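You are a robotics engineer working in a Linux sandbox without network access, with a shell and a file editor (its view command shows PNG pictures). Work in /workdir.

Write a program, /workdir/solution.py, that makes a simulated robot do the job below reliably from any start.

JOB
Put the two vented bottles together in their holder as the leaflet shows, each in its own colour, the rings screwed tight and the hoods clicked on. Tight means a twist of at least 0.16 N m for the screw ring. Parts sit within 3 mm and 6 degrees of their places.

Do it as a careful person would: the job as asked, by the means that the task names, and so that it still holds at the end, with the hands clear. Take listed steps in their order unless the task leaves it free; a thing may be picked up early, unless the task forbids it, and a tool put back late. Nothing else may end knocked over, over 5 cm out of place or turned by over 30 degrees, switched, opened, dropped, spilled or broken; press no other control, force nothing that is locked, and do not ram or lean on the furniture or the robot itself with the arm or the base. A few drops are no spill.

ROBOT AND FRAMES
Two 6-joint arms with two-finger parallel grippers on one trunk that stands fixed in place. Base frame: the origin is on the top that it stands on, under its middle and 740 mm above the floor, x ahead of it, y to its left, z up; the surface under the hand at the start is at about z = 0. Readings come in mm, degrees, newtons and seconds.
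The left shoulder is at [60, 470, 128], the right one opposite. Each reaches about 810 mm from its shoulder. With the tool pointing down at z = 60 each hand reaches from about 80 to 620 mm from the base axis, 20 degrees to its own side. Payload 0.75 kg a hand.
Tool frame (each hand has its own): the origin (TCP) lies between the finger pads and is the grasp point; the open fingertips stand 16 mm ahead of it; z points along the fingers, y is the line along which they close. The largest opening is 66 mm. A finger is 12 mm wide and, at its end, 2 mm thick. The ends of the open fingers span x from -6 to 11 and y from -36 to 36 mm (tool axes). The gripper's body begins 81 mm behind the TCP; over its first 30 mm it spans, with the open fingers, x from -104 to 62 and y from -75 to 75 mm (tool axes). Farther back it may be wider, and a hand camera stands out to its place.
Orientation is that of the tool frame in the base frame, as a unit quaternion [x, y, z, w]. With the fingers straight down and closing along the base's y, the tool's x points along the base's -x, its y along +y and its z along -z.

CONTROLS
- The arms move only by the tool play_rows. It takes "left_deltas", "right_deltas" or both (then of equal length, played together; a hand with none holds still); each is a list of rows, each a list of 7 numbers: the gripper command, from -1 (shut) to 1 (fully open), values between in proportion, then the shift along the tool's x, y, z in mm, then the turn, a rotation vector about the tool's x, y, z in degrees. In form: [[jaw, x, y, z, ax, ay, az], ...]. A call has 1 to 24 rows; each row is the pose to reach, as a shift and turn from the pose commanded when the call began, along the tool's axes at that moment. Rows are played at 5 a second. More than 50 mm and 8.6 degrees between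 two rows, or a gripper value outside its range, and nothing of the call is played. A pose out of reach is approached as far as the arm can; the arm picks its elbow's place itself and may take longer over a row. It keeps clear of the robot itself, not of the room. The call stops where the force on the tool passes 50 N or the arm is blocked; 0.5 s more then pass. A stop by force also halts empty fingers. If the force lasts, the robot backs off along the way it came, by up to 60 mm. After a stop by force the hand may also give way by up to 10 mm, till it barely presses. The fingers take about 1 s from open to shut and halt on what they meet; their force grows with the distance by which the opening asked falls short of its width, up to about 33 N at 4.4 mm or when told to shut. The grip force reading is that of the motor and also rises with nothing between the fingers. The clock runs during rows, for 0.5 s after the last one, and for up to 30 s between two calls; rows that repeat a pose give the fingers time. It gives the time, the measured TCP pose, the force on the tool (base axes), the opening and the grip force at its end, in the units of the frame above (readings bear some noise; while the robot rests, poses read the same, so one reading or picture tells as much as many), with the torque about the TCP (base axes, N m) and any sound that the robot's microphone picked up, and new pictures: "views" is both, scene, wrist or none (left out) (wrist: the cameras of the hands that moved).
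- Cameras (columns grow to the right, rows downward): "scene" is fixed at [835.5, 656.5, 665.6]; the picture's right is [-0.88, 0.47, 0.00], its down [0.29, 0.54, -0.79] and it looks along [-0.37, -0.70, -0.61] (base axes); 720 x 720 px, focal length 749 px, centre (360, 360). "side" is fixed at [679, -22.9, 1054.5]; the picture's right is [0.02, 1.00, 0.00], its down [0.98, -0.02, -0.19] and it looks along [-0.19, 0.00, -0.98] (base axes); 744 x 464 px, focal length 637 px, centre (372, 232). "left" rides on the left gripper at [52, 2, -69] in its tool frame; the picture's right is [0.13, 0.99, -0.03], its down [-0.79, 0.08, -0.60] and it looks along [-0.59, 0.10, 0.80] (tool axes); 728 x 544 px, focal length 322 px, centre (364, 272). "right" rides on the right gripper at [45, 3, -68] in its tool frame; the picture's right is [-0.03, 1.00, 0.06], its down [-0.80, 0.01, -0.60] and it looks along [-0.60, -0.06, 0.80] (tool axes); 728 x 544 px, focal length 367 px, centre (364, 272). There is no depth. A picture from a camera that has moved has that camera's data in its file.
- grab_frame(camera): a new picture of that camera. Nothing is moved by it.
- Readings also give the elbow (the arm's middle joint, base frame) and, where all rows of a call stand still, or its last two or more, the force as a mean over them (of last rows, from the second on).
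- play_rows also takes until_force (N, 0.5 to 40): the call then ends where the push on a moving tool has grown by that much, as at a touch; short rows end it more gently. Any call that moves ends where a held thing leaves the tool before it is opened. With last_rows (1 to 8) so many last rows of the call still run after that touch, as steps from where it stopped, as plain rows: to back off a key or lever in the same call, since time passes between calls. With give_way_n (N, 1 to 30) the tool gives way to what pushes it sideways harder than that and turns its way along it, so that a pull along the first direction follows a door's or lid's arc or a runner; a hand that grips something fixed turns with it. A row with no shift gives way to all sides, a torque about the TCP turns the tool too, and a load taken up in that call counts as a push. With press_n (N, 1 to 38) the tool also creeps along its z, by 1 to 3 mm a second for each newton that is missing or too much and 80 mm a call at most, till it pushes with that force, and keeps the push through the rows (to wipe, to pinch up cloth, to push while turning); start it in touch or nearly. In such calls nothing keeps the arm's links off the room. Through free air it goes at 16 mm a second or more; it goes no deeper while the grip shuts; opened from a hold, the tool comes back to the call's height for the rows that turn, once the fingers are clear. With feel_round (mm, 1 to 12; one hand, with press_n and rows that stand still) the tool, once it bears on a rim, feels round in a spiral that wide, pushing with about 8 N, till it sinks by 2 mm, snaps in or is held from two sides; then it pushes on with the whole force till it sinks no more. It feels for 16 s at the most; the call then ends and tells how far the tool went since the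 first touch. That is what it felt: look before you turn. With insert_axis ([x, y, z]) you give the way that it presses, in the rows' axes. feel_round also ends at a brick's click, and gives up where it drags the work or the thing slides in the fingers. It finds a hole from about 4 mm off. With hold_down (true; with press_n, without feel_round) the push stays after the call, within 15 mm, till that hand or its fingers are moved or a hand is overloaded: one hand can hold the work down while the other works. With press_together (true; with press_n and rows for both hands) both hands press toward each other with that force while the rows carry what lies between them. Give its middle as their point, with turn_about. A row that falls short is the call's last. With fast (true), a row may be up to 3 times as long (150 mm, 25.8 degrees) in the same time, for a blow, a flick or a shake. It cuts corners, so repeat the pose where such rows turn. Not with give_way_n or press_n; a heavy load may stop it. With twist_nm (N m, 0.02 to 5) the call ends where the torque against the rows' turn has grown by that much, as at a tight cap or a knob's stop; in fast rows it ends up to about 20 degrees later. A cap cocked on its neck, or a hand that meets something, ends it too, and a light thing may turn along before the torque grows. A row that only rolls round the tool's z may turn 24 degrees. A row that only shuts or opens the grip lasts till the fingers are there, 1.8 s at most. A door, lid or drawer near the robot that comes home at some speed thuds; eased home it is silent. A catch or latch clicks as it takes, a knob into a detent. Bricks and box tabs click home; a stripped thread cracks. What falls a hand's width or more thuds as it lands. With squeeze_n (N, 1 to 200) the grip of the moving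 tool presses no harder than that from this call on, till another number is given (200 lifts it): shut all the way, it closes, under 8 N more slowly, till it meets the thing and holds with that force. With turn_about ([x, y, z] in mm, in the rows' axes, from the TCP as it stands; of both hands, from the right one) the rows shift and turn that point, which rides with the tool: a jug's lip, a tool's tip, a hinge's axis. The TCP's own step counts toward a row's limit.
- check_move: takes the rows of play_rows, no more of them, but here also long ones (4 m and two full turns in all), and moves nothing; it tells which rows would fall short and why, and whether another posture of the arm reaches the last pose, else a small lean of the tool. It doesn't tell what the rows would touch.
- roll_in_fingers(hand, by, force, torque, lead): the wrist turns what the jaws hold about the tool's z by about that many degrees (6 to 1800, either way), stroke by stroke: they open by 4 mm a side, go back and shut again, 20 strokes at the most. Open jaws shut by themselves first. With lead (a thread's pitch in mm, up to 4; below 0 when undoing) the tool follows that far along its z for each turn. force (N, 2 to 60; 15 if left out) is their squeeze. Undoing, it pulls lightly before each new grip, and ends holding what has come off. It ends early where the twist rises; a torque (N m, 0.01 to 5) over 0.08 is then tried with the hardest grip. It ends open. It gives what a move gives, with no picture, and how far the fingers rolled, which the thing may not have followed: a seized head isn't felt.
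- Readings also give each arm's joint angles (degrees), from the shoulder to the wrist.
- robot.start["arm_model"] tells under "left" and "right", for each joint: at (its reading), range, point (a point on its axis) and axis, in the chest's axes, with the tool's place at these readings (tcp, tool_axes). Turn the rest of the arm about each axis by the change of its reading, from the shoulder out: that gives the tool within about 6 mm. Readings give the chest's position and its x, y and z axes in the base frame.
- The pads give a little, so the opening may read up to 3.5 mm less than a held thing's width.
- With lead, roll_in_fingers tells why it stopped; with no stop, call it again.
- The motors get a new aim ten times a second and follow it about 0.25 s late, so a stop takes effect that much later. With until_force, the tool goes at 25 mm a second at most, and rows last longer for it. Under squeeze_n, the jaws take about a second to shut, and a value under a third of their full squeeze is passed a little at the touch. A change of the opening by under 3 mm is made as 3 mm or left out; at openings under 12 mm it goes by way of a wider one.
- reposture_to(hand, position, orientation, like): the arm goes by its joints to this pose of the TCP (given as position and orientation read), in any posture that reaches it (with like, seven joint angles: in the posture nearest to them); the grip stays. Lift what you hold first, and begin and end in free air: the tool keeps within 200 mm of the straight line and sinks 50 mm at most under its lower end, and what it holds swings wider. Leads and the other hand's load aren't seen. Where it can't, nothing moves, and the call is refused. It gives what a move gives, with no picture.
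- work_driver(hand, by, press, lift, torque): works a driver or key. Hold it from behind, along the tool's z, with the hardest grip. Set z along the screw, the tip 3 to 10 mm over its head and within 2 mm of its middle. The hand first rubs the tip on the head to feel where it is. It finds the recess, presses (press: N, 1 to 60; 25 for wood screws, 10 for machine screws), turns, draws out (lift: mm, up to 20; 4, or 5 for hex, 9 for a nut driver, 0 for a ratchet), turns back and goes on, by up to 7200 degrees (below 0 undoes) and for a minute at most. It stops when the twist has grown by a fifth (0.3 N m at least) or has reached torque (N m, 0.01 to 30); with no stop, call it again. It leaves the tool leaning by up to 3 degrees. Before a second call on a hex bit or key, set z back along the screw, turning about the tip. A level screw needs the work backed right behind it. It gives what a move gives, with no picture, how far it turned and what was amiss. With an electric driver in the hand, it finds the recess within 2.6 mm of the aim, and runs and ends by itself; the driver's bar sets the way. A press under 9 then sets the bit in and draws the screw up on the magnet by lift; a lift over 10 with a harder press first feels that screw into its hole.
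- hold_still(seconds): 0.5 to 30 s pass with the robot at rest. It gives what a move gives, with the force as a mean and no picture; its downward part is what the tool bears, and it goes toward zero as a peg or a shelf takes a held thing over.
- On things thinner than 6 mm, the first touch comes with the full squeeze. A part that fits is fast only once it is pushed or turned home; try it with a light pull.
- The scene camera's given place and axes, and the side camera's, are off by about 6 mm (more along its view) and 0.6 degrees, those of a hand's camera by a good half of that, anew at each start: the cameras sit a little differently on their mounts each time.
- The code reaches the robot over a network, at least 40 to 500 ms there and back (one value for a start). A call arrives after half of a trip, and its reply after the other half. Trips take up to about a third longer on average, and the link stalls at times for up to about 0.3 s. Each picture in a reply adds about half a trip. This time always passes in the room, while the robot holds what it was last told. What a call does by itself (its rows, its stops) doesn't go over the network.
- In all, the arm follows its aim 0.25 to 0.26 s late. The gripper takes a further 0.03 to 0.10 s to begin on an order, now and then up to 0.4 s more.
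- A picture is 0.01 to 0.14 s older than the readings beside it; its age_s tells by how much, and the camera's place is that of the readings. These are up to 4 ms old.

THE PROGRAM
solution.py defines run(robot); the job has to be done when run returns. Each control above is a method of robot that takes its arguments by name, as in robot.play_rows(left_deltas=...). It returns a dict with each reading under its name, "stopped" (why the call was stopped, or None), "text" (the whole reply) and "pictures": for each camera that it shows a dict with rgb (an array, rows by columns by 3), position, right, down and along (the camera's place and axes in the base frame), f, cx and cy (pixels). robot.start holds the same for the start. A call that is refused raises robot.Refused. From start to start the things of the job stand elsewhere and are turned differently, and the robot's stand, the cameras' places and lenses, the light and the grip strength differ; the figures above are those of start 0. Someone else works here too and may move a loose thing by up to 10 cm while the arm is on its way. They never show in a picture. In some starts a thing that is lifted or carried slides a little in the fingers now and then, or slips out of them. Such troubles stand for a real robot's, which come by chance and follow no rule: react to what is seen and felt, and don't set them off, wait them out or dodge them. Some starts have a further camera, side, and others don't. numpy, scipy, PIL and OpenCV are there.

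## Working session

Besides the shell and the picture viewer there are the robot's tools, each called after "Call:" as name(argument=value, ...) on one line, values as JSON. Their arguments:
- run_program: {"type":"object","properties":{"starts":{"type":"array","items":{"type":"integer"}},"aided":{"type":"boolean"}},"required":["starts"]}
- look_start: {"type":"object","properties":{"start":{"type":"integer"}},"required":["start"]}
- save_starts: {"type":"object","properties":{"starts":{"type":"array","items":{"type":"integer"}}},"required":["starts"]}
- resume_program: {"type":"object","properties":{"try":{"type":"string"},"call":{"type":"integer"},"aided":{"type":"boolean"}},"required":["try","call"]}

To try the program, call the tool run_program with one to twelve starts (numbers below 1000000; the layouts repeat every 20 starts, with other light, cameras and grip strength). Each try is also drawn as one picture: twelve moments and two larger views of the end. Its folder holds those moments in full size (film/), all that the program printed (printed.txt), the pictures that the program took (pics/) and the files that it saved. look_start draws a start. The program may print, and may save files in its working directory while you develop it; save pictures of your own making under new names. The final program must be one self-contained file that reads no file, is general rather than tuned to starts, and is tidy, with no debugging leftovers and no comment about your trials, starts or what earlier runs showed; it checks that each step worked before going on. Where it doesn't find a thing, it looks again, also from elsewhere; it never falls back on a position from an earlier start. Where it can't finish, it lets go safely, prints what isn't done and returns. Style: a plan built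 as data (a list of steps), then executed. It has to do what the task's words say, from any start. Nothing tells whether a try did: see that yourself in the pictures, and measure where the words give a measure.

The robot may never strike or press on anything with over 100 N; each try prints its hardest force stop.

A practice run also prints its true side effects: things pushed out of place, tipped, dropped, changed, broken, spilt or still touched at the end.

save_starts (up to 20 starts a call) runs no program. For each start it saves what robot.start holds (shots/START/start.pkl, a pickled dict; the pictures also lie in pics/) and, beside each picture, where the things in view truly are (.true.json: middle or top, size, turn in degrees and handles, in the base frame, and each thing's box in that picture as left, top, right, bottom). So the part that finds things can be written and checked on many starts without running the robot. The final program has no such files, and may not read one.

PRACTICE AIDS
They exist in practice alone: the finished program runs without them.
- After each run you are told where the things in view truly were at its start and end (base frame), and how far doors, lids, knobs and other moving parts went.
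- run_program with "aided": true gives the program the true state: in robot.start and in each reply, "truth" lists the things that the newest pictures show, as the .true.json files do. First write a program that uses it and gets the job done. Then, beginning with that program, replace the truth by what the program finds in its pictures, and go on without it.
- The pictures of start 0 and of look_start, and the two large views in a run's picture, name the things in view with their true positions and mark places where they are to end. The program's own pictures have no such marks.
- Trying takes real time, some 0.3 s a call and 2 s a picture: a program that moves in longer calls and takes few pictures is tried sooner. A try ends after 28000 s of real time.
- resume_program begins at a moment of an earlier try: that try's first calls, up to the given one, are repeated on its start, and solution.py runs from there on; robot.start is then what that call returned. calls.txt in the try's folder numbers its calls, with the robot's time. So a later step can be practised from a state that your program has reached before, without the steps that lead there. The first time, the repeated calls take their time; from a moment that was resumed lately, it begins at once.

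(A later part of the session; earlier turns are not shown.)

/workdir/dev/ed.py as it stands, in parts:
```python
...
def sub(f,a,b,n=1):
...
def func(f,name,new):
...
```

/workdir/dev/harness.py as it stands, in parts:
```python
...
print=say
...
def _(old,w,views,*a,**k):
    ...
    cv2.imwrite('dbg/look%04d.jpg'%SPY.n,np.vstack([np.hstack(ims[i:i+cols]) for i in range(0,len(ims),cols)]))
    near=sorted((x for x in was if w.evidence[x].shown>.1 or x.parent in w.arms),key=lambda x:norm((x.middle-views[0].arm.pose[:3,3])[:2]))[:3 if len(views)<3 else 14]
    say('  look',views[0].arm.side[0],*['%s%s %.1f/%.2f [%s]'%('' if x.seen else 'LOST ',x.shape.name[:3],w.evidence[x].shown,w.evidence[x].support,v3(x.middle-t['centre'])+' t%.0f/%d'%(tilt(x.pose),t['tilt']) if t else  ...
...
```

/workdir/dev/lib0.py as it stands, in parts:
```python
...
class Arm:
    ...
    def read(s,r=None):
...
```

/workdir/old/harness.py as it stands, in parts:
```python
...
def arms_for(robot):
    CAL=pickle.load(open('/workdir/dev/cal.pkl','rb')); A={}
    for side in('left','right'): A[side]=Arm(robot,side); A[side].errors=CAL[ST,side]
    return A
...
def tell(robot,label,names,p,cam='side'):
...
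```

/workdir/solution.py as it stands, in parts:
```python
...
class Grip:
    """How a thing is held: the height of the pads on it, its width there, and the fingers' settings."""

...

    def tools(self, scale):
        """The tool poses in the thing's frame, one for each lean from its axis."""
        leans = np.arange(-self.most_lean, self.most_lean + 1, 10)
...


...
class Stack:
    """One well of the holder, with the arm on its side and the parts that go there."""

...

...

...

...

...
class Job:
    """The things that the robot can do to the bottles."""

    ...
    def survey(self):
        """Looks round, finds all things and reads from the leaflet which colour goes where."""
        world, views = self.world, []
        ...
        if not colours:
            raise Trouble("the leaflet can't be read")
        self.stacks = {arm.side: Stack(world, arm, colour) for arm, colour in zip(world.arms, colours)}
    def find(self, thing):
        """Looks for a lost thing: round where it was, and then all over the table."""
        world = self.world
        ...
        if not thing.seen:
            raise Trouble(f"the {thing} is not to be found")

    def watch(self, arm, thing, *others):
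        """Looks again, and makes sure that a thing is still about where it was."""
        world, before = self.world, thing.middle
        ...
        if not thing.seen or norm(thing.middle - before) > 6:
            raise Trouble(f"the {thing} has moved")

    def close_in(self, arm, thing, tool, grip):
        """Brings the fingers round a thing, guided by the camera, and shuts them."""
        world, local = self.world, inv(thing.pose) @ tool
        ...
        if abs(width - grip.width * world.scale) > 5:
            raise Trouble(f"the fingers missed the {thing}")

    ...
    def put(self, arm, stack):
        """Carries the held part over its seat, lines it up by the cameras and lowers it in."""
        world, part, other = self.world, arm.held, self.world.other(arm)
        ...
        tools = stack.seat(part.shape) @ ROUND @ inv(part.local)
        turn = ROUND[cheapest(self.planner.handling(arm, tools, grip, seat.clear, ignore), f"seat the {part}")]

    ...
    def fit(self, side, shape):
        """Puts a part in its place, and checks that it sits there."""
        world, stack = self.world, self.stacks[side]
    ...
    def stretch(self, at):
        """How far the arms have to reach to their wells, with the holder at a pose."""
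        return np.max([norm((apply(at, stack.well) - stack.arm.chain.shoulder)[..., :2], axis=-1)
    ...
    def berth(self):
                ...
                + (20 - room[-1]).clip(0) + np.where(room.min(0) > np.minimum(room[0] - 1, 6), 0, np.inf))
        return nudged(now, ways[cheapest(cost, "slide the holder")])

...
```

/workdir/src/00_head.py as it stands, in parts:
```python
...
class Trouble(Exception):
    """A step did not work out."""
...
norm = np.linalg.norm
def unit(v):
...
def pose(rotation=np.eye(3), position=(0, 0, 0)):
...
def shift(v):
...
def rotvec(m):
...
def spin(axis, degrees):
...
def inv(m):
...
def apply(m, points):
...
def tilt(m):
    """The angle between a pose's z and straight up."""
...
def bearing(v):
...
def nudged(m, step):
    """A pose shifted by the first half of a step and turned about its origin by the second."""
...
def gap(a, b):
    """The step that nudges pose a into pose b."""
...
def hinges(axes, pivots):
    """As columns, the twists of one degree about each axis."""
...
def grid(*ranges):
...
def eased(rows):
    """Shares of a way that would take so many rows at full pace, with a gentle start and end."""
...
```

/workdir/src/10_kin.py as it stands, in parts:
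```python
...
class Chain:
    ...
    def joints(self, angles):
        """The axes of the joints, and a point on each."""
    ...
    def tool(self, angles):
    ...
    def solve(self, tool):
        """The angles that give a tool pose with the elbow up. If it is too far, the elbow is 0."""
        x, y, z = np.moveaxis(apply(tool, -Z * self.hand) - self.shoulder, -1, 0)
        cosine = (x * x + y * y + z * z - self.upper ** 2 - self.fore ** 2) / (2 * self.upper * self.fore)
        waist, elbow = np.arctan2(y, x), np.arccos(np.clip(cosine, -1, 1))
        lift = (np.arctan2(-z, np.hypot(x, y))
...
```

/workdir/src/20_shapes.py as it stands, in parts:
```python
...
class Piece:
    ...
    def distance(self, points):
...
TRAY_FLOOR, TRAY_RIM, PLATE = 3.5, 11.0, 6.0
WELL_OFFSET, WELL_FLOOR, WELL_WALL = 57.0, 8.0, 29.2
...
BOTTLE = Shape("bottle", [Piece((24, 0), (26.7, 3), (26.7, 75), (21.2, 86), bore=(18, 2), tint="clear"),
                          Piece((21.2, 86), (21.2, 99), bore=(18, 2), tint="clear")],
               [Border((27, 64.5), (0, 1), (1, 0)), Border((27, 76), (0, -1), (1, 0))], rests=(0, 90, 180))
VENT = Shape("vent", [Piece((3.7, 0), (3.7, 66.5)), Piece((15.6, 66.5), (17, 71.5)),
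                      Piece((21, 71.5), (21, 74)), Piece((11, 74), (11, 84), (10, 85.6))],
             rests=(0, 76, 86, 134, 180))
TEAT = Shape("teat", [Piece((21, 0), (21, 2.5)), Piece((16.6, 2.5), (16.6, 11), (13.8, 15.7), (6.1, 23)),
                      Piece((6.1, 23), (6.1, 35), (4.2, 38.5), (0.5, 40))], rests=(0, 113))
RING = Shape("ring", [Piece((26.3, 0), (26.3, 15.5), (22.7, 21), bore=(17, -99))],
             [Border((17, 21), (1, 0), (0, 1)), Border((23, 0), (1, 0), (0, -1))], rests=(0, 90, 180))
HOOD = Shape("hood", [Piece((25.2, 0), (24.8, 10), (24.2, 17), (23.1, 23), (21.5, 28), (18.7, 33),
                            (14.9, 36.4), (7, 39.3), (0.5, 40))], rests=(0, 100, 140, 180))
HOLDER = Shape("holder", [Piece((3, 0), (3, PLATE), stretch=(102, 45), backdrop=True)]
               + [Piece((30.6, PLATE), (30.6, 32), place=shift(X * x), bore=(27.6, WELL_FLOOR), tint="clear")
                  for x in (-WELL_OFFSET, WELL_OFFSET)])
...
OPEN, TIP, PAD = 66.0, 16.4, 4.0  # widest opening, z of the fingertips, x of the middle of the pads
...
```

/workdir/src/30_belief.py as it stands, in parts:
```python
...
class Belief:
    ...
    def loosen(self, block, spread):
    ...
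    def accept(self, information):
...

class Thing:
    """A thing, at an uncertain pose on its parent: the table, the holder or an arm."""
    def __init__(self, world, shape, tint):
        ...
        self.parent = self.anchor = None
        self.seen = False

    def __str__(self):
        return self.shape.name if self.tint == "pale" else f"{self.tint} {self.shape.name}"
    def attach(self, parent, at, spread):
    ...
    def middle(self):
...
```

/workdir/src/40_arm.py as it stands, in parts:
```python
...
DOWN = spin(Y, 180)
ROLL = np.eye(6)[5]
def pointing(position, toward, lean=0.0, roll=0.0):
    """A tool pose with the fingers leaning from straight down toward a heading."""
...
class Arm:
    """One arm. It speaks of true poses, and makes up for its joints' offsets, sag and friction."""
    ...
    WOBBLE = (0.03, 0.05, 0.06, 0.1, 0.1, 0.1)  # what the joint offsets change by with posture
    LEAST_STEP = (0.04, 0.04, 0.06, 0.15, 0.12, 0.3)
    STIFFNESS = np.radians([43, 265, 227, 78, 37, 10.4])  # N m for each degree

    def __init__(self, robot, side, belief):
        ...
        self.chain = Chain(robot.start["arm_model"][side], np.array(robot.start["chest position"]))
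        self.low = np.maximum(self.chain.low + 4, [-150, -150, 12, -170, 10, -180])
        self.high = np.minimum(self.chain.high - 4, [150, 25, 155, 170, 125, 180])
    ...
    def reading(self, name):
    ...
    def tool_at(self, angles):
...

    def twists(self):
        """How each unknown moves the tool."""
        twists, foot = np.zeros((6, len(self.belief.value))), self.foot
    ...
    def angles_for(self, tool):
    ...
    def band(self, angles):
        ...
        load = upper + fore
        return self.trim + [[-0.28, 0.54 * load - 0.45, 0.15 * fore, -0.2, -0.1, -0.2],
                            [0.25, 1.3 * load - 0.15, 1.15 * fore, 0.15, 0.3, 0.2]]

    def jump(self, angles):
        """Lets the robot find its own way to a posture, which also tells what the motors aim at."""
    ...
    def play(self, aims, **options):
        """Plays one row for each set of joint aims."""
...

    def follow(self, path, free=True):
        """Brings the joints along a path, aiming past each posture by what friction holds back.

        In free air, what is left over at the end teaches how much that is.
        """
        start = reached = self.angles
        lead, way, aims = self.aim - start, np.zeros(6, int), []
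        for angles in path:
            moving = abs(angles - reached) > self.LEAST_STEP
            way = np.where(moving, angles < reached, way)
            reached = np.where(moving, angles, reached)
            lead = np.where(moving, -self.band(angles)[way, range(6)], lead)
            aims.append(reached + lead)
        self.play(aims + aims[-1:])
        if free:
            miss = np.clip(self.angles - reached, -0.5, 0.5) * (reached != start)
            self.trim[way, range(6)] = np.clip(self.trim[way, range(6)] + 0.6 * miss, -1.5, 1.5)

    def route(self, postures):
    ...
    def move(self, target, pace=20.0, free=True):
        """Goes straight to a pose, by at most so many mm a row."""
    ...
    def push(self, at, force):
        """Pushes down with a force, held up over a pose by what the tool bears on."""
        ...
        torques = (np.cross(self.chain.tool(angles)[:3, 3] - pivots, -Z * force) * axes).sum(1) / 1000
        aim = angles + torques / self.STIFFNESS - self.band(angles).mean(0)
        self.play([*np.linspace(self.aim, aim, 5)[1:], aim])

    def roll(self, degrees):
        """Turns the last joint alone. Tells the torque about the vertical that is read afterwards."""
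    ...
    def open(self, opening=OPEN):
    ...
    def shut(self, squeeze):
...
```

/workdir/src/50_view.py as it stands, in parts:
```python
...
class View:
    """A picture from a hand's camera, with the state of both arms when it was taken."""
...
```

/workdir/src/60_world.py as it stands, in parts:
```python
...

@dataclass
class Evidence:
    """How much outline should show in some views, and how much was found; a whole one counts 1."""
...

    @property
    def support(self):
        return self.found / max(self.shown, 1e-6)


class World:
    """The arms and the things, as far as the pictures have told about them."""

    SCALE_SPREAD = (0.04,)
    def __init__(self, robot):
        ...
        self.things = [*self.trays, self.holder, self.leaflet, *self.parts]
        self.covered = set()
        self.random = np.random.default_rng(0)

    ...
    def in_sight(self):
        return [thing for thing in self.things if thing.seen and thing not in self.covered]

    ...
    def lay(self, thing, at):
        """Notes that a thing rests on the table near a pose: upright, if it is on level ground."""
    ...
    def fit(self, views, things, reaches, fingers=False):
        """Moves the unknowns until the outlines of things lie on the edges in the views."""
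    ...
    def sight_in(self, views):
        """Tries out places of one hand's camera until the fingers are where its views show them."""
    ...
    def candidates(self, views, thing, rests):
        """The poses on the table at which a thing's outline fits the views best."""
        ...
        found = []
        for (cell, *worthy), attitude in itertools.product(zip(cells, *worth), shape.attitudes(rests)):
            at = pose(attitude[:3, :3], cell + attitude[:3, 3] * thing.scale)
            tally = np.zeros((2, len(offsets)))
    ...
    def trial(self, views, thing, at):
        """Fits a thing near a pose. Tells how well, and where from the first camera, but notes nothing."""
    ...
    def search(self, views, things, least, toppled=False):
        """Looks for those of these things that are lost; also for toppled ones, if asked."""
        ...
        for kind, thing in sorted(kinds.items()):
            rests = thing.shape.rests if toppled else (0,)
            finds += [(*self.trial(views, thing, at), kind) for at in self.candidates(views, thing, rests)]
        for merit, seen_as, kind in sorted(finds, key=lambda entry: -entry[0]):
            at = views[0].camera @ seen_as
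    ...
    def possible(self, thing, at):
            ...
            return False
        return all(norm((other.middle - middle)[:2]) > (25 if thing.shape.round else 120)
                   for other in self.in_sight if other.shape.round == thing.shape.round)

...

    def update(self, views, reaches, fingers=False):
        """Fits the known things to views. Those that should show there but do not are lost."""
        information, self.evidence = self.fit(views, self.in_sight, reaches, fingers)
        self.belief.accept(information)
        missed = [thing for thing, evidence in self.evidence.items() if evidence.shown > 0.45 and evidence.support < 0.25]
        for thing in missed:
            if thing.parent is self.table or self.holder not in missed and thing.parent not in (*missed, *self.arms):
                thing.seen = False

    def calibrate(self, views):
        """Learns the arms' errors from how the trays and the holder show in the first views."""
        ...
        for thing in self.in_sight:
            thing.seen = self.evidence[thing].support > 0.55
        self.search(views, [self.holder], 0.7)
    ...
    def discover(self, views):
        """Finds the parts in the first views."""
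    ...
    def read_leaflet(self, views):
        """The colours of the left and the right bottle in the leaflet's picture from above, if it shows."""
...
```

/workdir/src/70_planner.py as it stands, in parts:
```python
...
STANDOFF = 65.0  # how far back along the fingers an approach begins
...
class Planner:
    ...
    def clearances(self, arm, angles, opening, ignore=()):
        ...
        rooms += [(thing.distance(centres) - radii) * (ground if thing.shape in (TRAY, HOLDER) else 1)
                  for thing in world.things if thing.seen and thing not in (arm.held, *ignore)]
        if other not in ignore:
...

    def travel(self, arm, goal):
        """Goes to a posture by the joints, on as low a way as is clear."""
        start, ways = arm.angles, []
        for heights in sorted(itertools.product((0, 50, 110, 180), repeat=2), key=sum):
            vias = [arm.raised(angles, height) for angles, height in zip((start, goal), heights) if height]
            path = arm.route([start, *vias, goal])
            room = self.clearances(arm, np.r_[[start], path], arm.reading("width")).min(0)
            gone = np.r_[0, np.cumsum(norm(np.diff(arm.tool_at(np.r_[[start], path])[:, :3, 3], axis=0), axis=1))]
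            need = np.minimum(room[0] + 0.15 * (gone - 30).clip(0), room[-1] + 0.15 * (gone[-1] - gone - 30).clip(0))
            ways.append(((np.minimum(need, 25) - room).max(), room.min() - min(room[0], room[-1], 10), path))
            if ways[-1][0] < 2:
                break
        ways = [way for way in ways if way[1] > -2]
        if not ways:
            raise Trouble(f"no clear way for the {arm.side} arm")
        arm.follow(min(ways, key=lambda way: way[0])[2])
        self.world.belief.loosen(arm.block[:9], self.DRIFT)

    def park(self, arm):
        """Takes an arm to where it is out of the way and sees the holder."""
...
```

```bash
cd /workdir && cat runs/016_start3/my.txt | cut -c1-260 | grep -v '^right\|^chest'
```

```text
0 t: 245.1
left_position: [381.6, -61.9, 102.4]
left_orientation: [0.439, 0.873, -0.109, 0.181]
left_wrist_force: [0.5, -1.0, 17.0]
left_ft_torque: [0.12, 0.38, -0.04]
left_width: 48.3
left_grasp_force: 17.5
left_joint angles: [59.0, 40.7, 0.0, 55.4, -0.6, 59.5, 5.8]
left_elbow: [184.2, 264.0, 317.0]
left joints allow a turn about the tool's z of: [180.0, -170.0]
0 [1, 0, 0, 0, 0, 0, 0]
1    # check_move ['every row is in reach'] None
1 [-1, 0, 0, 0, 0, 0, 0]
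2    # check_move ['every row is in reach'] None
2 [-1, 0, 0, 1, 0, 0, 0]
3    # check_move ['every row is in reach'] None
3 [-1, 0, 0, -5, 0, 0, 0]
4    # check_move ['every row is in reach'] None
4 [-1, 0, 0, 10, 0, 0, 0]
5    # check_move ['every row is in reach'] None
5 [-1, 0, 0, 30, 0, 0, 0]
6    # check_move ['every row is in reach'] None
6 [-1, -10, 0, 0, 0, 0, 0]
7    # check_move ['every row is in reach'] None
7 [-1, -20, 0, 0, 0, 0, 0]
8    # check_move ['every row is in reach'] None
8 [-1, -30, 0, 0, 0, 0, 0]
9    # check_move ['every row is in reach'] None
9 [-1, -40, 0, 0, 0, 0, 0]
10    # check_move ['every row is in reach'] None
10 [-1, -50, 0, 0, 0, 0, 0]
11    # check_move ['left hand would fall short: row 1 (row 1: the arm is stretched; short by 4.0 mm and 0.0 degrees; no clear posture reaches the last pose from here; it does with the tool turned by [-12.0, -9.0, 0.0] degrees about the base axes)'] None
12 [59.0, 40.7, 0.0, 55.5, -0.6, 59.3, 5.8] [381.9, -62.3, 102.5]
13 [59.0, 39.2, 0.0, 58.0, -0.6, 62.4, 5.7] [372.9, -45.7, 98.4]
14 [-40, -45, 40, 0, 70, 0]
15    # check_move ['every row is in reach'] None
15 [-40, -40, 30, 0, 70, 0]
16    # check_move ['every row is in reach'] None
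16 [-40, -35, 25, 0, 70, 0]
17    # check_move ['every row is in reach'] None
17 [-40, -35, 20, 0, 70, 0]
18    # check_move ['every row is in reach'] None
18 [-40, -33, 15, 0, 70, 0]
19    # check_move ['every row is in reach'] None
19 [-40, -30, 10, 0, 70, 0]
20    # check_move ['every row is in reach'] None
20 [-40, -20, 25, 0, 30, 0]
21    # check_move ['every row is in reach'] None
21 [-40, -15, 25, 0, 15, 0]
22    # check_move ['every row is in reach'] None
22 [-40, -45, 60, 0, 8, 0]
23    # check_move ['every row is in reach'] None
23 [-40, -45, 60, 60, 12, 0]
24    # check_move ['every row is in reach'] None
24 [-40, -45, 60, 120, 30, 0]
25    # check_move ['every row is in reach'] None
25 [-40, -45, 60, 165, 30, 0]
26    # check_move ['every row is in reach'] None
26 [-40, -55, 60, 0, 120, 0]
27    # check_move ['every row is in reach'] None
27 [-40, -55, 60, 0, 80, 168]
28    # check_move ['every row is in reach'] None
28 [-40, -110, 150, 0, 40, 0]
29    # check_move ['every row is in reach'] None
29 END t=251 wall=19 cpu=1 mem=83
```

```bash
cd /workdir
cat > /tmp/e.py <<'EOF'
import sys; sys.path.insert(0,'/workdir/dev')
from ed import *
sub('10_kin','''with the elbow up. If it is too far, the elbow is 0."""''','''with the elbow up, or come near it with the elbow at 10."""''')
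sub('10_kin','np.arccos(np.clip(cosine, -1, 1))','np.arccos(np.clip(cosine, -1, np.cos(np.radians(10))))')
sub('40_arm','[-150, -150, 12, -170, 10, -180]','[-150, -150, 15, -170, 10, -180]')
sub('40_arm','''    LEAST_STEP = (0.04, 0.04, 0.06, 0.15, 0.12, 0.3)
''','''    SLOP = np.array([0.06, 0.2, 0.3, 0.1, 0.15, 0.2])  # how far off its goal a moved joint comes to rest
''')
func('40_arm','raised','''
    def nearest(self, tool):
        """The posture that comes nearest to a tool pose."""
        return np.clip(self.angles_for(tool), self.chain.low + 5, self.chain.high - 5)

    def rise(self, angles, height):
        """A path straight up from a posture, as nearly as the arm can."""
        return np.r_[[angles], self.nearest(shift(Z * height * eased(height / 30)) @ self.tool_at(angles))]
''')
func('40_arm','follow','''
    def follow(self, path, free=True):
        """Brings the joints along a path, aiming past each posture by what friction holds back.

        In free air, what is left over at the end teaches how much that is.
        """
        start = reached = self.angles
        way, aims = np.zeros(6, int), []
        for angles in path:
            moving = abs(angles - reached) > self.SLOP / 3
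            way = np.where(moving, angles < reached, way)
            reached, band = np.where(moving, angles, reached), self.band(angles)
            aims.append(reached - np.where(reached != start, band[way, range(6)], band.mean(0)))
        self.play(aims + aims[-1:])
        if free:
            miss = np.clip(self.angles - reached, -0.6, 0.6) * (reached != start)
            self.trim = np.clip(self.trim + miss * np.where(way == [[0], [1]], 0.4, 0.15), -1.5, 1.5)
''')
func('40_arm','settle','''
    def inch(self, target, point, free=True):
        """Goes a short way toward a pose, by only those joints that get a point there most surely.

        Tells whether moving was worth it at all.
        """
        weights, choices = (1, 1, 0.4, 0.5, 0.5, 0.2), grid(*[(0, 1)] * 6)
        axes, pivots = self.chain.joints(self.angles)
        effects = hinges(axes, pivots - apply(self.chain.tool(self.angles), point)).T * weights
        miss = gap(self.pose @ shift(point), target @ shift(point))
        steps = (miss * weights) @ np.linalg.pinv(effects * choices[..., None])
        cost = (np.square(steps @ effects - miss * weights).sum(1) + 0.03 * np.square(steps).sum(1)
                + choices @ np.square(self.SLOP * norm(effects, axis=1)) + 0.25 * choices.any(1))
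        if cost.argmin():
            self.follow(self.angles + steps[cost.argmin()] * eased(norm(miss) / 6), free)
        return cost.argmin() > 0

    def settle(self, target, point):
        """Corrects the pose in free air until the readings agree with a target."""
        for _ in range(4):
            if not self.inch(target, point):
                break
''')
sub('40_arm','''        aim = angles + torques / self.STIFFNESS - self.band(angles).mean(0)
''','''        aim = np.where(ROLL, self.angles, angles + torques / self.STIFFNESS) - self.band(angles).mean(0)
''')
sub('40_arm','''        return self.trim + [[-0.28, 0.54 * load - 0.45, 0.15 * fore, -0.2, -0.1, -0.2],
                            [0.25, 1.3 * load - 0.15, 1.15 * fore, 0.15, 0.3, 0.2]]''','''        return self.trim + [[-0.3, 0.54 * load - 0.4, 0.3 * fore, -0.2, -0.1, -0.2],
                            [0.3, 1.3 * load - 0.15, 1.15 * fore, 0.2, 0.3, 0.2]]''')
func('70_planner','travel','''
    def travel(self, arm, goal):
        """Goes to a posture: straight up as little as it takes, across by the joints and straight down."""
        ways = []
        for heights in sorted(itertools.product((0, 50, 110, 180), repeat=2), key=sum):
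            up, down = (arm.rise(angles, height) for angles, height in zip((arm.angles, goal), heights))
            path = np.r_[up, arm.route(up[-1], down[-1]), down[-2::-1]]
            room = self.clearances(arm, path, arm.reading("width")).min(0)
            gone = np.r_[0, np.cumsum(norm(np.diff(arm.tool_at(path)[:, :3, 3], axis=0), axis=1))]
            need = np.minimum(room[0] + 0.15 * (gone - 30).clip(0), room[-1] + 0.15 * (gone[-1] - gone - 30).clip(0))
            if room.min() > min(room[0], room[-1], 6) - 2 and abs(np.diff(path, axis=0)).max() < 25:
                ways.append(((np.minimum(need, 25) - room).max(), path[1:]))
                if ways[-1][0] < 2:
                    break
        if not ways:
            raise Trouble(f"no clear way for the {arm.side} arm")
        arm.follow(min(ways, key=lambda way: way[0])[1])
        self.world.belief.loosen(arm.block[:9], self.DRIFT)
''')
func('40_arm','route','''
    def route(self, start, goal):
        """A path that eases from one posture to another, at a pace that rows allow."""
        tools = self.chain.tool(np.linspace(start, goal, 21))
        steps = inv(tools[:-1]) @ tools[1:]
        rows = 20 * max(norm(steps[:, :3, 3], axis=1).max() / 32, norm(rotvec(steps), axis=1).max() / 6.5)
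        return start + (goal - start) * eased(rows)
''')
func('60_world','update','''
    def update(self, views, reaches, fingers=False):
        """Fits the known things to views. Loose ones that should show there but do not are lost."""
        information, evidence = self.fit(views, self.in_sight, reaches, fingers)
        self.belief.accept(information)
        for thing in self.things:
            thing.evidence = evidence.get(thing, Evidence())
            if thing.evidence.lacking and thing.parent is self.table:
                thing.seen = False
''')
sub('60_world','self.evidence[thing].support','thing.evidence.support')
s=open('/workdir/src/60_world.py').read()
a=s.index('@dataclass\nclass Evidence'); b=s.index('class World:')
ev=s[a:b].rstrip('\n')+'''

    @property
    def lacking(self):
        return self.shown > 0.45 and self.support < 0.25


'''
open('/workdir/src/60_world.py','w').write(s[:a]+s[b:])
sub('30_belief','class Thing:',ev+'class Thing:')
sub('30_belief','''        self.seen = False

''','''        self.seen, self.covered, self.evidence = False, False, Evidence()

''')
sub('30_belief','''    @property
    def scale(self):''','''    @property
    def known(self):
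        return self.seen and (self.parent.known if isinstance(self.parent, Thing) else True)

    @property
    def scale(self):''')
sub('30_belief','''    def twists(self):
        """How each unknown moves it."""''','''    def shake(self):
        """Allows for it having shifted a little on its parent."""
        if isinstance(self.parent, Thing):
            self.parent.shake()
        spreads = {Arm: (1.5, 0.2, 1.5, 0.5, 3, 0.5), Table: (1.5, 1.5, 0, 0, 0, 1), Thing: (0.4, 0.4, 0.1, 0.4, 0.4, 0)}
        self.world.belief.loosen(self.block, spreads[type(self.parent)])

    def twists(self):
        """How each unknown moves it."""''')
sub('60_world','''        self.covered = set()
''','')
sub('60_world','if thing.seen and thing not in self.covered]','if thing.known and not thing.covered]')
sub('/workdir/dev/harness.py','w.evidence[x]','x.evidence',0)
EOF
python3 /tmp/e.py
```

```text
(no output)
```

```bash
cd /workdir && cat > /tmp/e.py <<'EOF'
import sys; sys.path.insert(0,'/workdir/dev')
from ed import *
sub('40_arm','''        effects = hinges(axes, pivots - apply(self.chain.tool(self.angles), point)).T * weights
''','''        levers = apply(self.chain.tool(self.angles), point) - pivots
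        effects = np.c_[np.radians(np.cross(axes, levers)), axes] * weights
''')
func('20_shapes','attitudes','''
    def resting(self, rest, scale):
        """Its pose when it rests at a tilt on z = 0, with its middle over the origin."""
        lying = spin(Y, rest) @ shift(-self.middle * scale)
        return shift(-Z * apply(lying, self.points * scale)[:, 2].min()) @ lying

    def attitudes(self, rests, scale):
        """Its resting poses, turned in all the ways that can be told apart."""
        for rest in rests:
            yaws = np.arange(0, 360, 15 if rest % 180 else 360) if self.round else np.arange(50, 131, 4)
            yield from spin(Z, yaws) @ self.resting(rest, scale)
''')
sub('60_world','shape.attitudes(rests)):','shape.attitudes(rests, thing.scale)):')
sub('60_world','at = pose(attitude[:3, :3], cell + attitude[:3, 3] * thing.scale)','at = shift(cell) @ attitude')
sub('60_world','''            rests = thing.shape.rests if toppled else (0,)
            finds += [(*self.trial(views, thing, at), kind) for at in self.candidates(views, thing, rests)]
''','''            poses = self.candidates(views, thing, thing.shape.rests if toppled else (0,))
            finds += [(*self.trial(views, thing, at), kind) for at in poses + ([thing.pose] if thing.parent else [])]
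''')
sub('60_world','''        return all(norm((other.middle - middle)[:2]) > (25 if thing.shape.round else 120)
                   for other in self.in_sight if other.shape.round == thing.shape.round)''','''        return all(norm((other.middle - middle)[:2]) > (25 if thing.shape.round else 120) for other in self.in_sight
                   if other.shape.round == thing.shape.round and (other.parent is self.table or other.shape is thing.shape))''')
sub('70_planner','if thing.seen and thing not in (arm.held, *ignore)]','if thing.known and thing not in (arm.held, *ignore)]')
EOF
python3 /tmp/e.py
cat > src/80_job.py <<'EOF'
# ---------------------------------------------------------------- the job

PINCH = np.array([PAD, 0, 10])  # the point between the pads with which things are taken
ROUND = spin(Z, np.arange(0, 360, 15))


@dataclass
class Grip:
    """How a thing is held: the height of the pads on it, its width there, and the fingers' settings."""

    height: float
    width: float
    opening: float
    squeeze: float
    most_lean: float = 180

    def tools(self, scale):
        """The tool poses in the thing's frame, one for each lean from its axis."""
        leans = np.arange(-self.most_lean, self.most_lean + 1, 10)
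        return shift(Z * self.height * scale) @ spin(Y, leans) @ DOWN @ shift(-PINCH)


@dataclass
class Seat:
    """Where a part goes, and how it gets there."""

    height: float  # of its foot over the bottle's
    entry: float  # how far above its place it has to be lined up
    clear: float  # how far above its place it can move sideways
    lip: float = 0  # the height on it of the edge that has to fit


GRIPS = {BOTTLE: Grip(64, 53, OPEN, 20), VENT: Grip(83, 23, 54, 15, 80), TEAT: Grip(12, 29, 58, 8, 80),
         RING: Grip(10.5, 52, OPEN, 25), HOOD: Grip(11.5, 49, OPEN, 15), HOLDER: Grip(22, 4, 22, 25, 30)}
STEM = Grip(48, 7.4, 30, 15)
SEATS = {BOTTLE: Seat(0, 31, 44), VENT: Seat(27.5, 12, 84, 66.5), TEAT: Seat(101.5, 18, 30),
         RING: Seat(96.5, 14, 57), HOOD: Seat(107, 13, 47)}
THREAD = 5.5  # how far the ring goes down as it is screwed on
TIGHT = 0.16  # N m


class Stack:
    """One well of the holder, with the arm on its side and the parts that go there."""

    def __init__(self, world, arm, colour):
        self.world, self.arm, self.tight, self.clicked = world, arm, False, False
        self.parts = {shape: max((part for part in world.parts if part.shape is shape),
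                                 key=lambda part: (part.tint == colour, arm.sign * part.middle[1]))
                      for shape in SEATS}

    @property
    def well(self):
        return np.array([self.arm.sign * WELL_OFFSET, 0, WELL_FLOOR]) * self.world.scale

    @property
    def seated(self):
        return [part for shape, part in self.parts.items() if self.has(shape)]

    def base(self, shape):
        return self.world.holder if shape is BOTTLE else self.parts[BOTTLE]

    def seat(self, shape):
        height = SEATS[shape].height - THREAD * (shape is RING and self.tight)
        return self.base(shape).pose @ shift(self.well if shape is BOTTLE else Z * height * self.world.scale)

    def has(self, shape):
        return self.parts[shape].seen and self.parts[shape].parent is self.base(shape)

    def fits(self, part):
        """Whether a part is in its place, give or take what the cameras can't tell."""
        miss, lip = inv(self.seat(part.shape)) @ part.pose, Z * SEATS[part.shape].lip * part.scale
        return norm(apply(miss, lip) - lip) < 4 and tilt(miss) < (12 if part.parent in self.world.arms else 7)


class Job:
    """The things that the robot can do to the bottles."""

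    def __init__(self, robot):
        self.world = World(robot)
        self.planner = Planner(self.world)
        self.stacks, self.home, self.slides, self.inspected = {}, None, 0, False

    # ------------------------------------------------------------ looking

    def survey(self):
        """Looks round, finds all things and reads from the leaflet which colour goes where."""
        world, views = self.world, []
        for arm in world.arms:
            arm.jump(lookout(arm, 0))
        for arm, index in itertools.product(world.arms, range(len(LOOKOUTS))):
            arm.follow(arm.route(arm.angles, lookout(arm, index)))
            views.append(View(arm, world.other(arm)))
        world.calibrate(views)
        for arm, tray in zip(world.arms, world.trays):
            views += self.planner.circle(arm, tray.pose[:3, 3]) if tray.seen else []
        world.discover(views)
        for thing in world.things:
            self.find(thing)
        colours = world.read_leaflet(views)
        if not colours:
            raise Trouble("the leaflet can't be read")
        self.stacks = {arm.side: Stack(world, arm, colour) for arm, colour in zip(world.arms, colours)}
        self.home = world.holder.pose

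    def find(self, thing):
        """Looks for a lost thing: round where it was, and then all over the table."""
        world = self.world
        places = list(grid((330, 560), (-480, -240, 0, 240, 480), [0]))
        if thing.parent:
            last = thing.middle * (1, 1, 0)
            places = [last, *sorted(places, key=lambda place: norm(place - last))]
        for place in places:
            if thing.seen:
                return
            views = self.planner.circle(world.left if place[1] > 0 else world.right, place)
            for least, toppled in ((0.7, False), (0.55, True)) if views else ():
                world.search(views, [thing], least, toppled)
        if not thing.seen:
            raise Trouble(f"the {thing} is not to be found")

    def watch(self, thing, *arms):
        """Looks again, and makes sure that a thing is still about where it was."""
        world, before = self.world, thing.middle
        thing.shake()
        world.search(world.look(*arms), [thing if thing.parent is world.table else world.holder], 0.7)
        if not thing.known or norm(thing.middle - before) > 6:
            raise Trouble(f"the {thing} has moved")

    def inspect(self):
        """Takes both hands away, and checks what shows of the finished bottles."""
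        self.withdraw()
        self.find(self.world.holder)
        for stack in self.stacks.values():
            stack.parts[HOOD].shake()
        self.watch(self.world.holder, *self.world.arms)
        for stack in self.stacks.values():
            self.confirm(stack.parts[HOOD], stack)
        self.inspected = True

    def confirm(self, part, stack):
        """Takes a part off its stack's list unless the last look showed it in its place."""
        if part.evidence.support < 0.35 or not stack.fits(part):
            self.world.lay(part, part.pose)
            part.seen = part.evidence.support > 0.5
            raise Trouble(f"the {part} does not sit in its place")

    # ------------------------------------------------------------ taking and leaving

    def choose(self, part, grip, places, lift, ignore=()):
        """The arm and the tool pose with which a part is best taken to get to one of some places."""
        tools, ignore = grip.tools(part.scale)[:, None], [*self.world.arms, part, *ignore]
        grasps = part.pose @ ROUND @ tools
        costs = np.array([self.planner.handling(arm, grasps, grip, 20, ignore)
                          + self.planner.handling(arm, places @ tools, grip, lift, ignore).min(1, keepdims=True)
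                          for arm in self.world.arms])
        side, *grasp = np.unravel_index(costs.argmin(), costs.shape)
        return (self.world.arms[side], grasps[tuple(grasp)]) if np.isfinite(costs.min()) else None

    def close_in(self, thing, grip, arm, tool):
        """Brings the fingers round a thing, guided by the camera, and shuts them."""
        local = inv(thing.pose) @ tool
        self.planner.park(self.world.other(arm))
        arm.open()
        self.planner.travel(arm, arm.nearest(tool @ shift(-Z * STANDOFF)))
        self.watch(thing, arm)
        arm.move(thing.pose @ local @ shift(-Z * 24))
        self.watch(thing, arm)
        arm.open(grip.opening)
        arm.move(thing.pose @ local, pace=10)
        arm.settle(thing.pose @ local, PINCH)
        if abs(arm.shut(grip.squeeze) - grip.width * thing.scale) > 5:
            raise Trouble(f"the fingers missed the {thing}")

    def pick(self, part, grip, arm, tool):
        """Takes a part up. The pads centre it and square it up between them."""
        self.close_in(part, grip, arm, tool)
        held = shift(Z * grip.height * part.scale)
        (x, _, z), position = (inv(arm.pose) @ part.pose @ held)[:3, 2:].T
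        local = shift(position * (1, 0, 1)) @ spin(Y, np.degrees(np.arctan2(x, z))) @ inv(held)
        part.attach(arm, arm.pose @ local, (1, 0.5, 1, 1, 2, 1))
        arm.held = part
        arm.move(shift(Z * 20) @ arm.pose, pace=10)

    def let_go(self, arm, opening):
        arm.held, back = None, arm.pose @ shift(-Z * STANDOFF)
        arm.relax()
        arm.open(opening)
        arm.move(arm.tool_at(arm.nearest(back)), pace=12)

    def spots(self, part, rest):
        """The poses in which a part can be left at a tilt, on the roomiest spot of each tray."""
        others = cKDTree(np.concatenate([thing.points(thing.pose)[:, :2] for thing in self.world.in_sight
                                         if thing is not part]))
        floor = grid(np.arange(-80, 81, 10), np.arange(-45, 46, 10), [TRAY_FLOOR]) * part.scale
        spots = [points[others.query(points[:, :2])[0].argmax()]
                 for points in (apply(tray.pose, floor) for tray in self.world.trays)]
        return np.concatenate([shift(spot) @ ROUND @ part.shape.resting(rest, part.scale) @ spin(Z, turn)
                               for spot in spots for turn in (0, 180)])

    def set_down(self, arm, grip, rests):
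        """Leaves the held part on a tray, at one of some tilts."""
        part = arm.held
        tools = np.concatenate([self.spots(part, rest) for rest in rests]) @ inv(part.local)
        tool = tools[cheapest(self.planner.handling(arm, tools, grip, 20, [part]), f"set the {part} down")]
        self.planner.travel(arm, arm.nearest(shift(Z * 20) @ tool))
        arm.move(tool, pace=5, free=False)
        self.world.lay(part, part.pose)
        self.let_go(arm, grip.opening)
        part.seen = False

    def turn_over(self, part):
        """Takes a part anyhow, and sets it down as nearly upright as the hand can."""
        grip, rests = (STEM, (76,)) if part.shape is VENT else (GRIPS[part.shape], (0, 35, 90))
        for rest in rests:
            if choice := self.choose(part, grip, self.spots(part, rest), 20):
                self.pick(part, grip, *choice)
                return self.set_down(part.parent, grip, [rest])
        raise Trouble(f"no posture to take the {part}")

    # ------------------------------------------------------------ putting together

    def fit(self, side, shape):
        """Puts a part in its place, and checks that it sits there."""
        world, stack = self.world, self.stacks[side]
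        part, grip, self.inspected = stack.parts[shape], GRIPS[shape], False
        self.find(world.holder)
        self.find(part)
        if part.parent not in world.arms:
            choice = self.choose(part, grip, stack.seat(shape) @ ROUND, SEATS[shape].clear, stack.seated)
            if not choice:
                return self.turn_over(part)
            self.pick(part, grip, *choice)
        arm = part.parent
        self.put(arm, stack)
        if shape is HOOD:
            stack.clicked = self.click(arm)
        part.attach(stack.base(shape), part.pose, (2, 2, 2, 3, 3, 0.1))
        self.let_go(arm, grip.opening)
        if shape in (TEAT, RING):
            stack.parts[VENT if shape is TEAT else TEAT].covered = True
        part.shake()
        world.look(*world.arms)
        self.confirm(part, stack)

    def put(self, arm, stack):
        """Carries the held part over its seat, lines it up by the cameras and lowers it in."""
        world, part = self.world, arm.held
        seat, lip = SEATS[part.shape], Z * SEATS[part.shape].lip * part.scale
        part.shake()
        world.look(arm)
        tools = stack.seat(part.shape) @ ROUND @ inv(part.local)
        costs = self.planner.handling(arm, tools, GRIPS[part.shape], seat.clear, [part, *stack.seated])
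        turn = ROUND[cheapest(costs, f"seat the {part}")]

        def over(height):
            return stack.seat(part.shape) @ shift(Z * height * part.scale) @ turn @ inv(part.local)

        def look():
            for thing in (part, *stack.seated[-1:]):
                thing.shake()
            self.watch(world.holder, *world.arms)

        self.planner.travel(arm, arm.nearest(over(seat.clear)))
        for height in (seat.clear, seat.entry):
            arm.move(over(height), pace=12)
            look()
            arm.settle(over(height), apply(part.local, lip))
        for height in (seat.entry - 15, -3, -7):
            if (inv(stack.seat(part.shape)) @ part.pose)[2, 3] > 1:
                arm.inch(over(height), apply(part.local, lip), free=False)
        look()
        if not stack.fits(part):
            raise Trouble(f"the {part} does not go in")

    def click(self, arm):
        """Presses the held hood down, harder and harder. Tells whether it was heard to snap on."""
        at = arm.pose
        for force in (12, 20, 28, 36):
            if "snap" in arm.heard:
                break
            arm.shut(force + 3)
            arm.push(at, force)
        return "snap" in arm.heard

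    def tighten(self, side):
        """Screws a ring down till the twist shows that it is tight.

        Pressed into its well, the bottle turns along only at a twist that grows with the pressure.
        """
        world, stack = self.world, self.stacks[side]
        arm, ring, grip = stack.arm, stack.parts[RING], GRIPS[RING]

        def grasp():
            centre = apply(ring.pose, Z * (grip.height * ring.scale + PINCH[2] - 1))
            return pointing(centre, bearing(centre - arm.chain.shoulder), 0, -160)

        self.find(world.holder)
        self.close_in(ring, grip, arm, grasp())
        for stroke in range(5):
            at = arm.pose
            arm.shut(200)
            arm.push(at, 20)
            arm.roll(190 if stroke > 1 else 260)
            for force in (20, 31, 42) if stroke > 1 else (20,):
                arm.push(at, force)
                twist = np.mean([arm.roll(13) for _ in range(3)]) - arm.DRAG
                print("twist", stroke, force, twist)
                if twist > 1.4 * TIGHT:
                    break
            arm.relax()
            ring.attach(ring.parent, shift(Z * (arm.pose[2, 3] - at[2, 3])) @ ring.pose, (0.5, 0.5, 1.5, 1, 1, 0.1))
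            stack.tight = twist > 1.1 * TIGHT
            if stack.tight:
                break
            arm.open()
            arm.roll(-160 - arm.angles[5])
            self.watch(ring, arm)
            arm.settle(grasp(), PINCH)
        self.let_go(arm, OPEN)
        ring.shake()
        world.look(*world.arms)
        self.confirm(ring, stack)

    # ------------------------------------------------------------ moving the holder

    def stretch(self, at):
        """How far the arms have to reach to their wells, with the holder at a pose."""
        return np.max([norm((apply(at, stack.well) - stack.arm.chain.shoulder)[..., :2], axis=-1)
                       for stack in self.stacks.values()], 0)

    def within_reach(self):
        return (self.stretch(self.world.holder.pose) < 546 + 4 * min(self.slides, 3)
                or all(stack.tight for stack in self.stacks.values()))

    def at_home(self):
        off = gap(self.home, self.world.holder.pose)
        return norm(off[:2]) < 40 and abs(off[5]) < 22

    def berth(self):
        """The best place to work on the holder that it can be slid to."""
        world, now = self.world, self.world.holder.pose
        x, y, yaw = grid(np.arange(350, 460, 6), np.arange(-36, 37, 6), np.arange(74, 107, 4)).T
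        ways = np.c_[x - now[0, 3], y - now[1, 3], np.zeros((len(x), 3)), yaw - bearing(now[:3, 0])]
        plate = grid(np.linspace(-105, 105, 13), np.linspace(-48, 48, 6), [PLATE]) * world.scale
        loose = [thing for thing in world.in_sight if thing.parent is world.table and thing is not world.holder]
        room = np.array([np.min([thing.distance(points).min(-1) for thing in loose], 0)
                         for share in np.linspace(0, 1, 7) for points in [apply(nudged(now, ways * share), plate)]])
        cost = ((self.stretch(nudged(now, ways)) - 530).clip(0) + 0.15 * norm(ways * (1, 1, 0, 0, 0, 4), axis=1)
                + (20 - room[-1]).clip(0) + np.where(room.min(0) > np.minimum(room[0] - 1, 6), 0, np.inf))
        return nudged(now, ways[cheapest(cost, "slide the holder")])

    def slide(self, homeward):
        """Slides the holder by the wall of an empty well, or else walks it a step by a bottle."""
        world, holder = self.world, self.world.holder
        self.find(holder)
        goal, grip = self.home if homeward else self.berth(), GRIPS[HOLDER]
        holds = [shift(stack.well * X) @ ROUND @ shift(Y * WELL_WALL * world.scale * sign)
                 for stack in self.stacks.values() for sign in (-1, 1) if not stack.has(BOTTLE)]
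        if not holds:
            wells = np.array([stack.well for stack in self.stacks.values()])
            ways = (apply(goal, wells) - apply(holder.pose, wells)) * (1, 1, 0)
            ahead, behind = np.argsort(norm(ways, axis=1))
            goal = shift(ways[behind] - unit(ways[behind]) * max(norm(ways[ahead]) - 40, 0)) @ holder.pose
            holds, grip = [shift(wells[behind]) @ ROUND], GRIPS[BOTTLE]
        grasps = (np.array(holds)[:, :, None] @ grip.tools(world.scale)).reshape(-1, 4, 4)
        costs = [0.5 * norm(apply(grasps, PINCH)[:, :2], axis=1) + self.planner.sliding(arm, grasps, grip, goal)
                 for arm in world.arms]
        side, grasp = cheapest(costs, "slide the holder")
        arm, self.inspected = world.arms[side], False
        self.close_in(holder, grip, arm, holder.pose @ grasps[grasp])
        local = inv(holder.pose) @ arm.pose
        arm.move(shift(Z) @ goal @ local, pace=8, free=False)
        world.lay(holder, arm.pose @ inv(local))
        self.slides += 1
        self.let_go(arm, grip.opening)
        self.withdraw()
        holder.seen = False
        world.search(world.look(*world.arms), [holder], 0.75)
        self.find(holder)

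    # ------------------------------------------------------------ getting clear

    def recover(self):
        """Brings both hands into free air after some trouble, and notes what they have lost."""
        for arm in self.world.arms:
            part = arm.held
            if part and arm.lost_hold():
                self.world.lay(part, part.pose)
                arm.held, part.seen = None, False
            arm.relax()
            if not arm.held:
                arm.open(min(arm.reading("width") + 18, OPEN))
            if arm.pose[2, 3] < 190:
                arm.follow(arm.rise(arm.angles, 200 - arm.pose[2, 3]), free=False)
            if not arm.aim_known:
                arm.jump(arm.angles)

    def withdraw(self):
        """Leaves whatever is still held on a tray, and takes both hands out of the way."""
        for arm in self.world.arms:
            if arm.held:
                self.set_down(arm, GRIPS[arm.held.shape], (0, 35, 76, 90))
            self.planner.park(arm)
            arm.open()


EOF
cat > src/90_plan.py <<'EOF'
# ---------------------------------------------------------------- the plan

@dataclass
class Step:
    """What is to be done, how it is done, and how to tell that it is."""

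    text: str
    act: Callable
    done: Callable
    tries: int = 8


def plan(job):
    """The steps, in the leaflet's order."""

    def seated(side, shape):
        return job.stacks[side].has(shape) and (shape is not HOOD or job.stacks[side].clicked)

    def tight(side):
        return job.stacks[side].tight

    steps = [Step("find the parts and read the leaflet", job.survey, lambda: job.stacks, tries=2),
             Step("bring the holder within reach", partial(job.slide, homeward=False), job.within_reach)]
    for shape, side in itertools.product(SEATS, ("right", "left")):
        steps.append(Step(f"fit the {side} {shape.name}", partial(job.fit, side, shape), partial(seated, side, shape)))
        if shape is RING:
            steps.append(Step(f"screw the {side} ring tight", partial(job.tighten, side), partial(tight, side)))
    return steps + [Step("slide the holder back", partial(job.slide, homeward=True), job.at_home),
                    Step("check the bottles with the hands clear", job.inspect, lambda: job.inspected)]


def attempt(robot, act):
    """Does something, and tells whether that went without trouble."""
    try:
        act()
    except (Trouble, robot.Refused) as trouble:
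        print("Trouble:", trouble)
        return False
    return True


def execute(robot, job, steps):
    """Always goes on with the first step that isn't done, as long as it has tries left."""
    while (step := next((step for step in steps if not step.done()), None)) and step.tries:
        step.tries -= 1
        if not attempt(robot, step.act):
            any(attempt(robot, job.recover) for _ in range(3))
    if step:
        attempt(robot, job.withdraw)
        print("Not done:", "; ".join(step.text for step in steps if not (job.stacks and step.done())))
    else:
        print("Both bottles are put together in the holder.")


def run(robot):
    job = Job(robot)
    execute(robot, job, plan(job))
EOF
```

```text
(no output)
```

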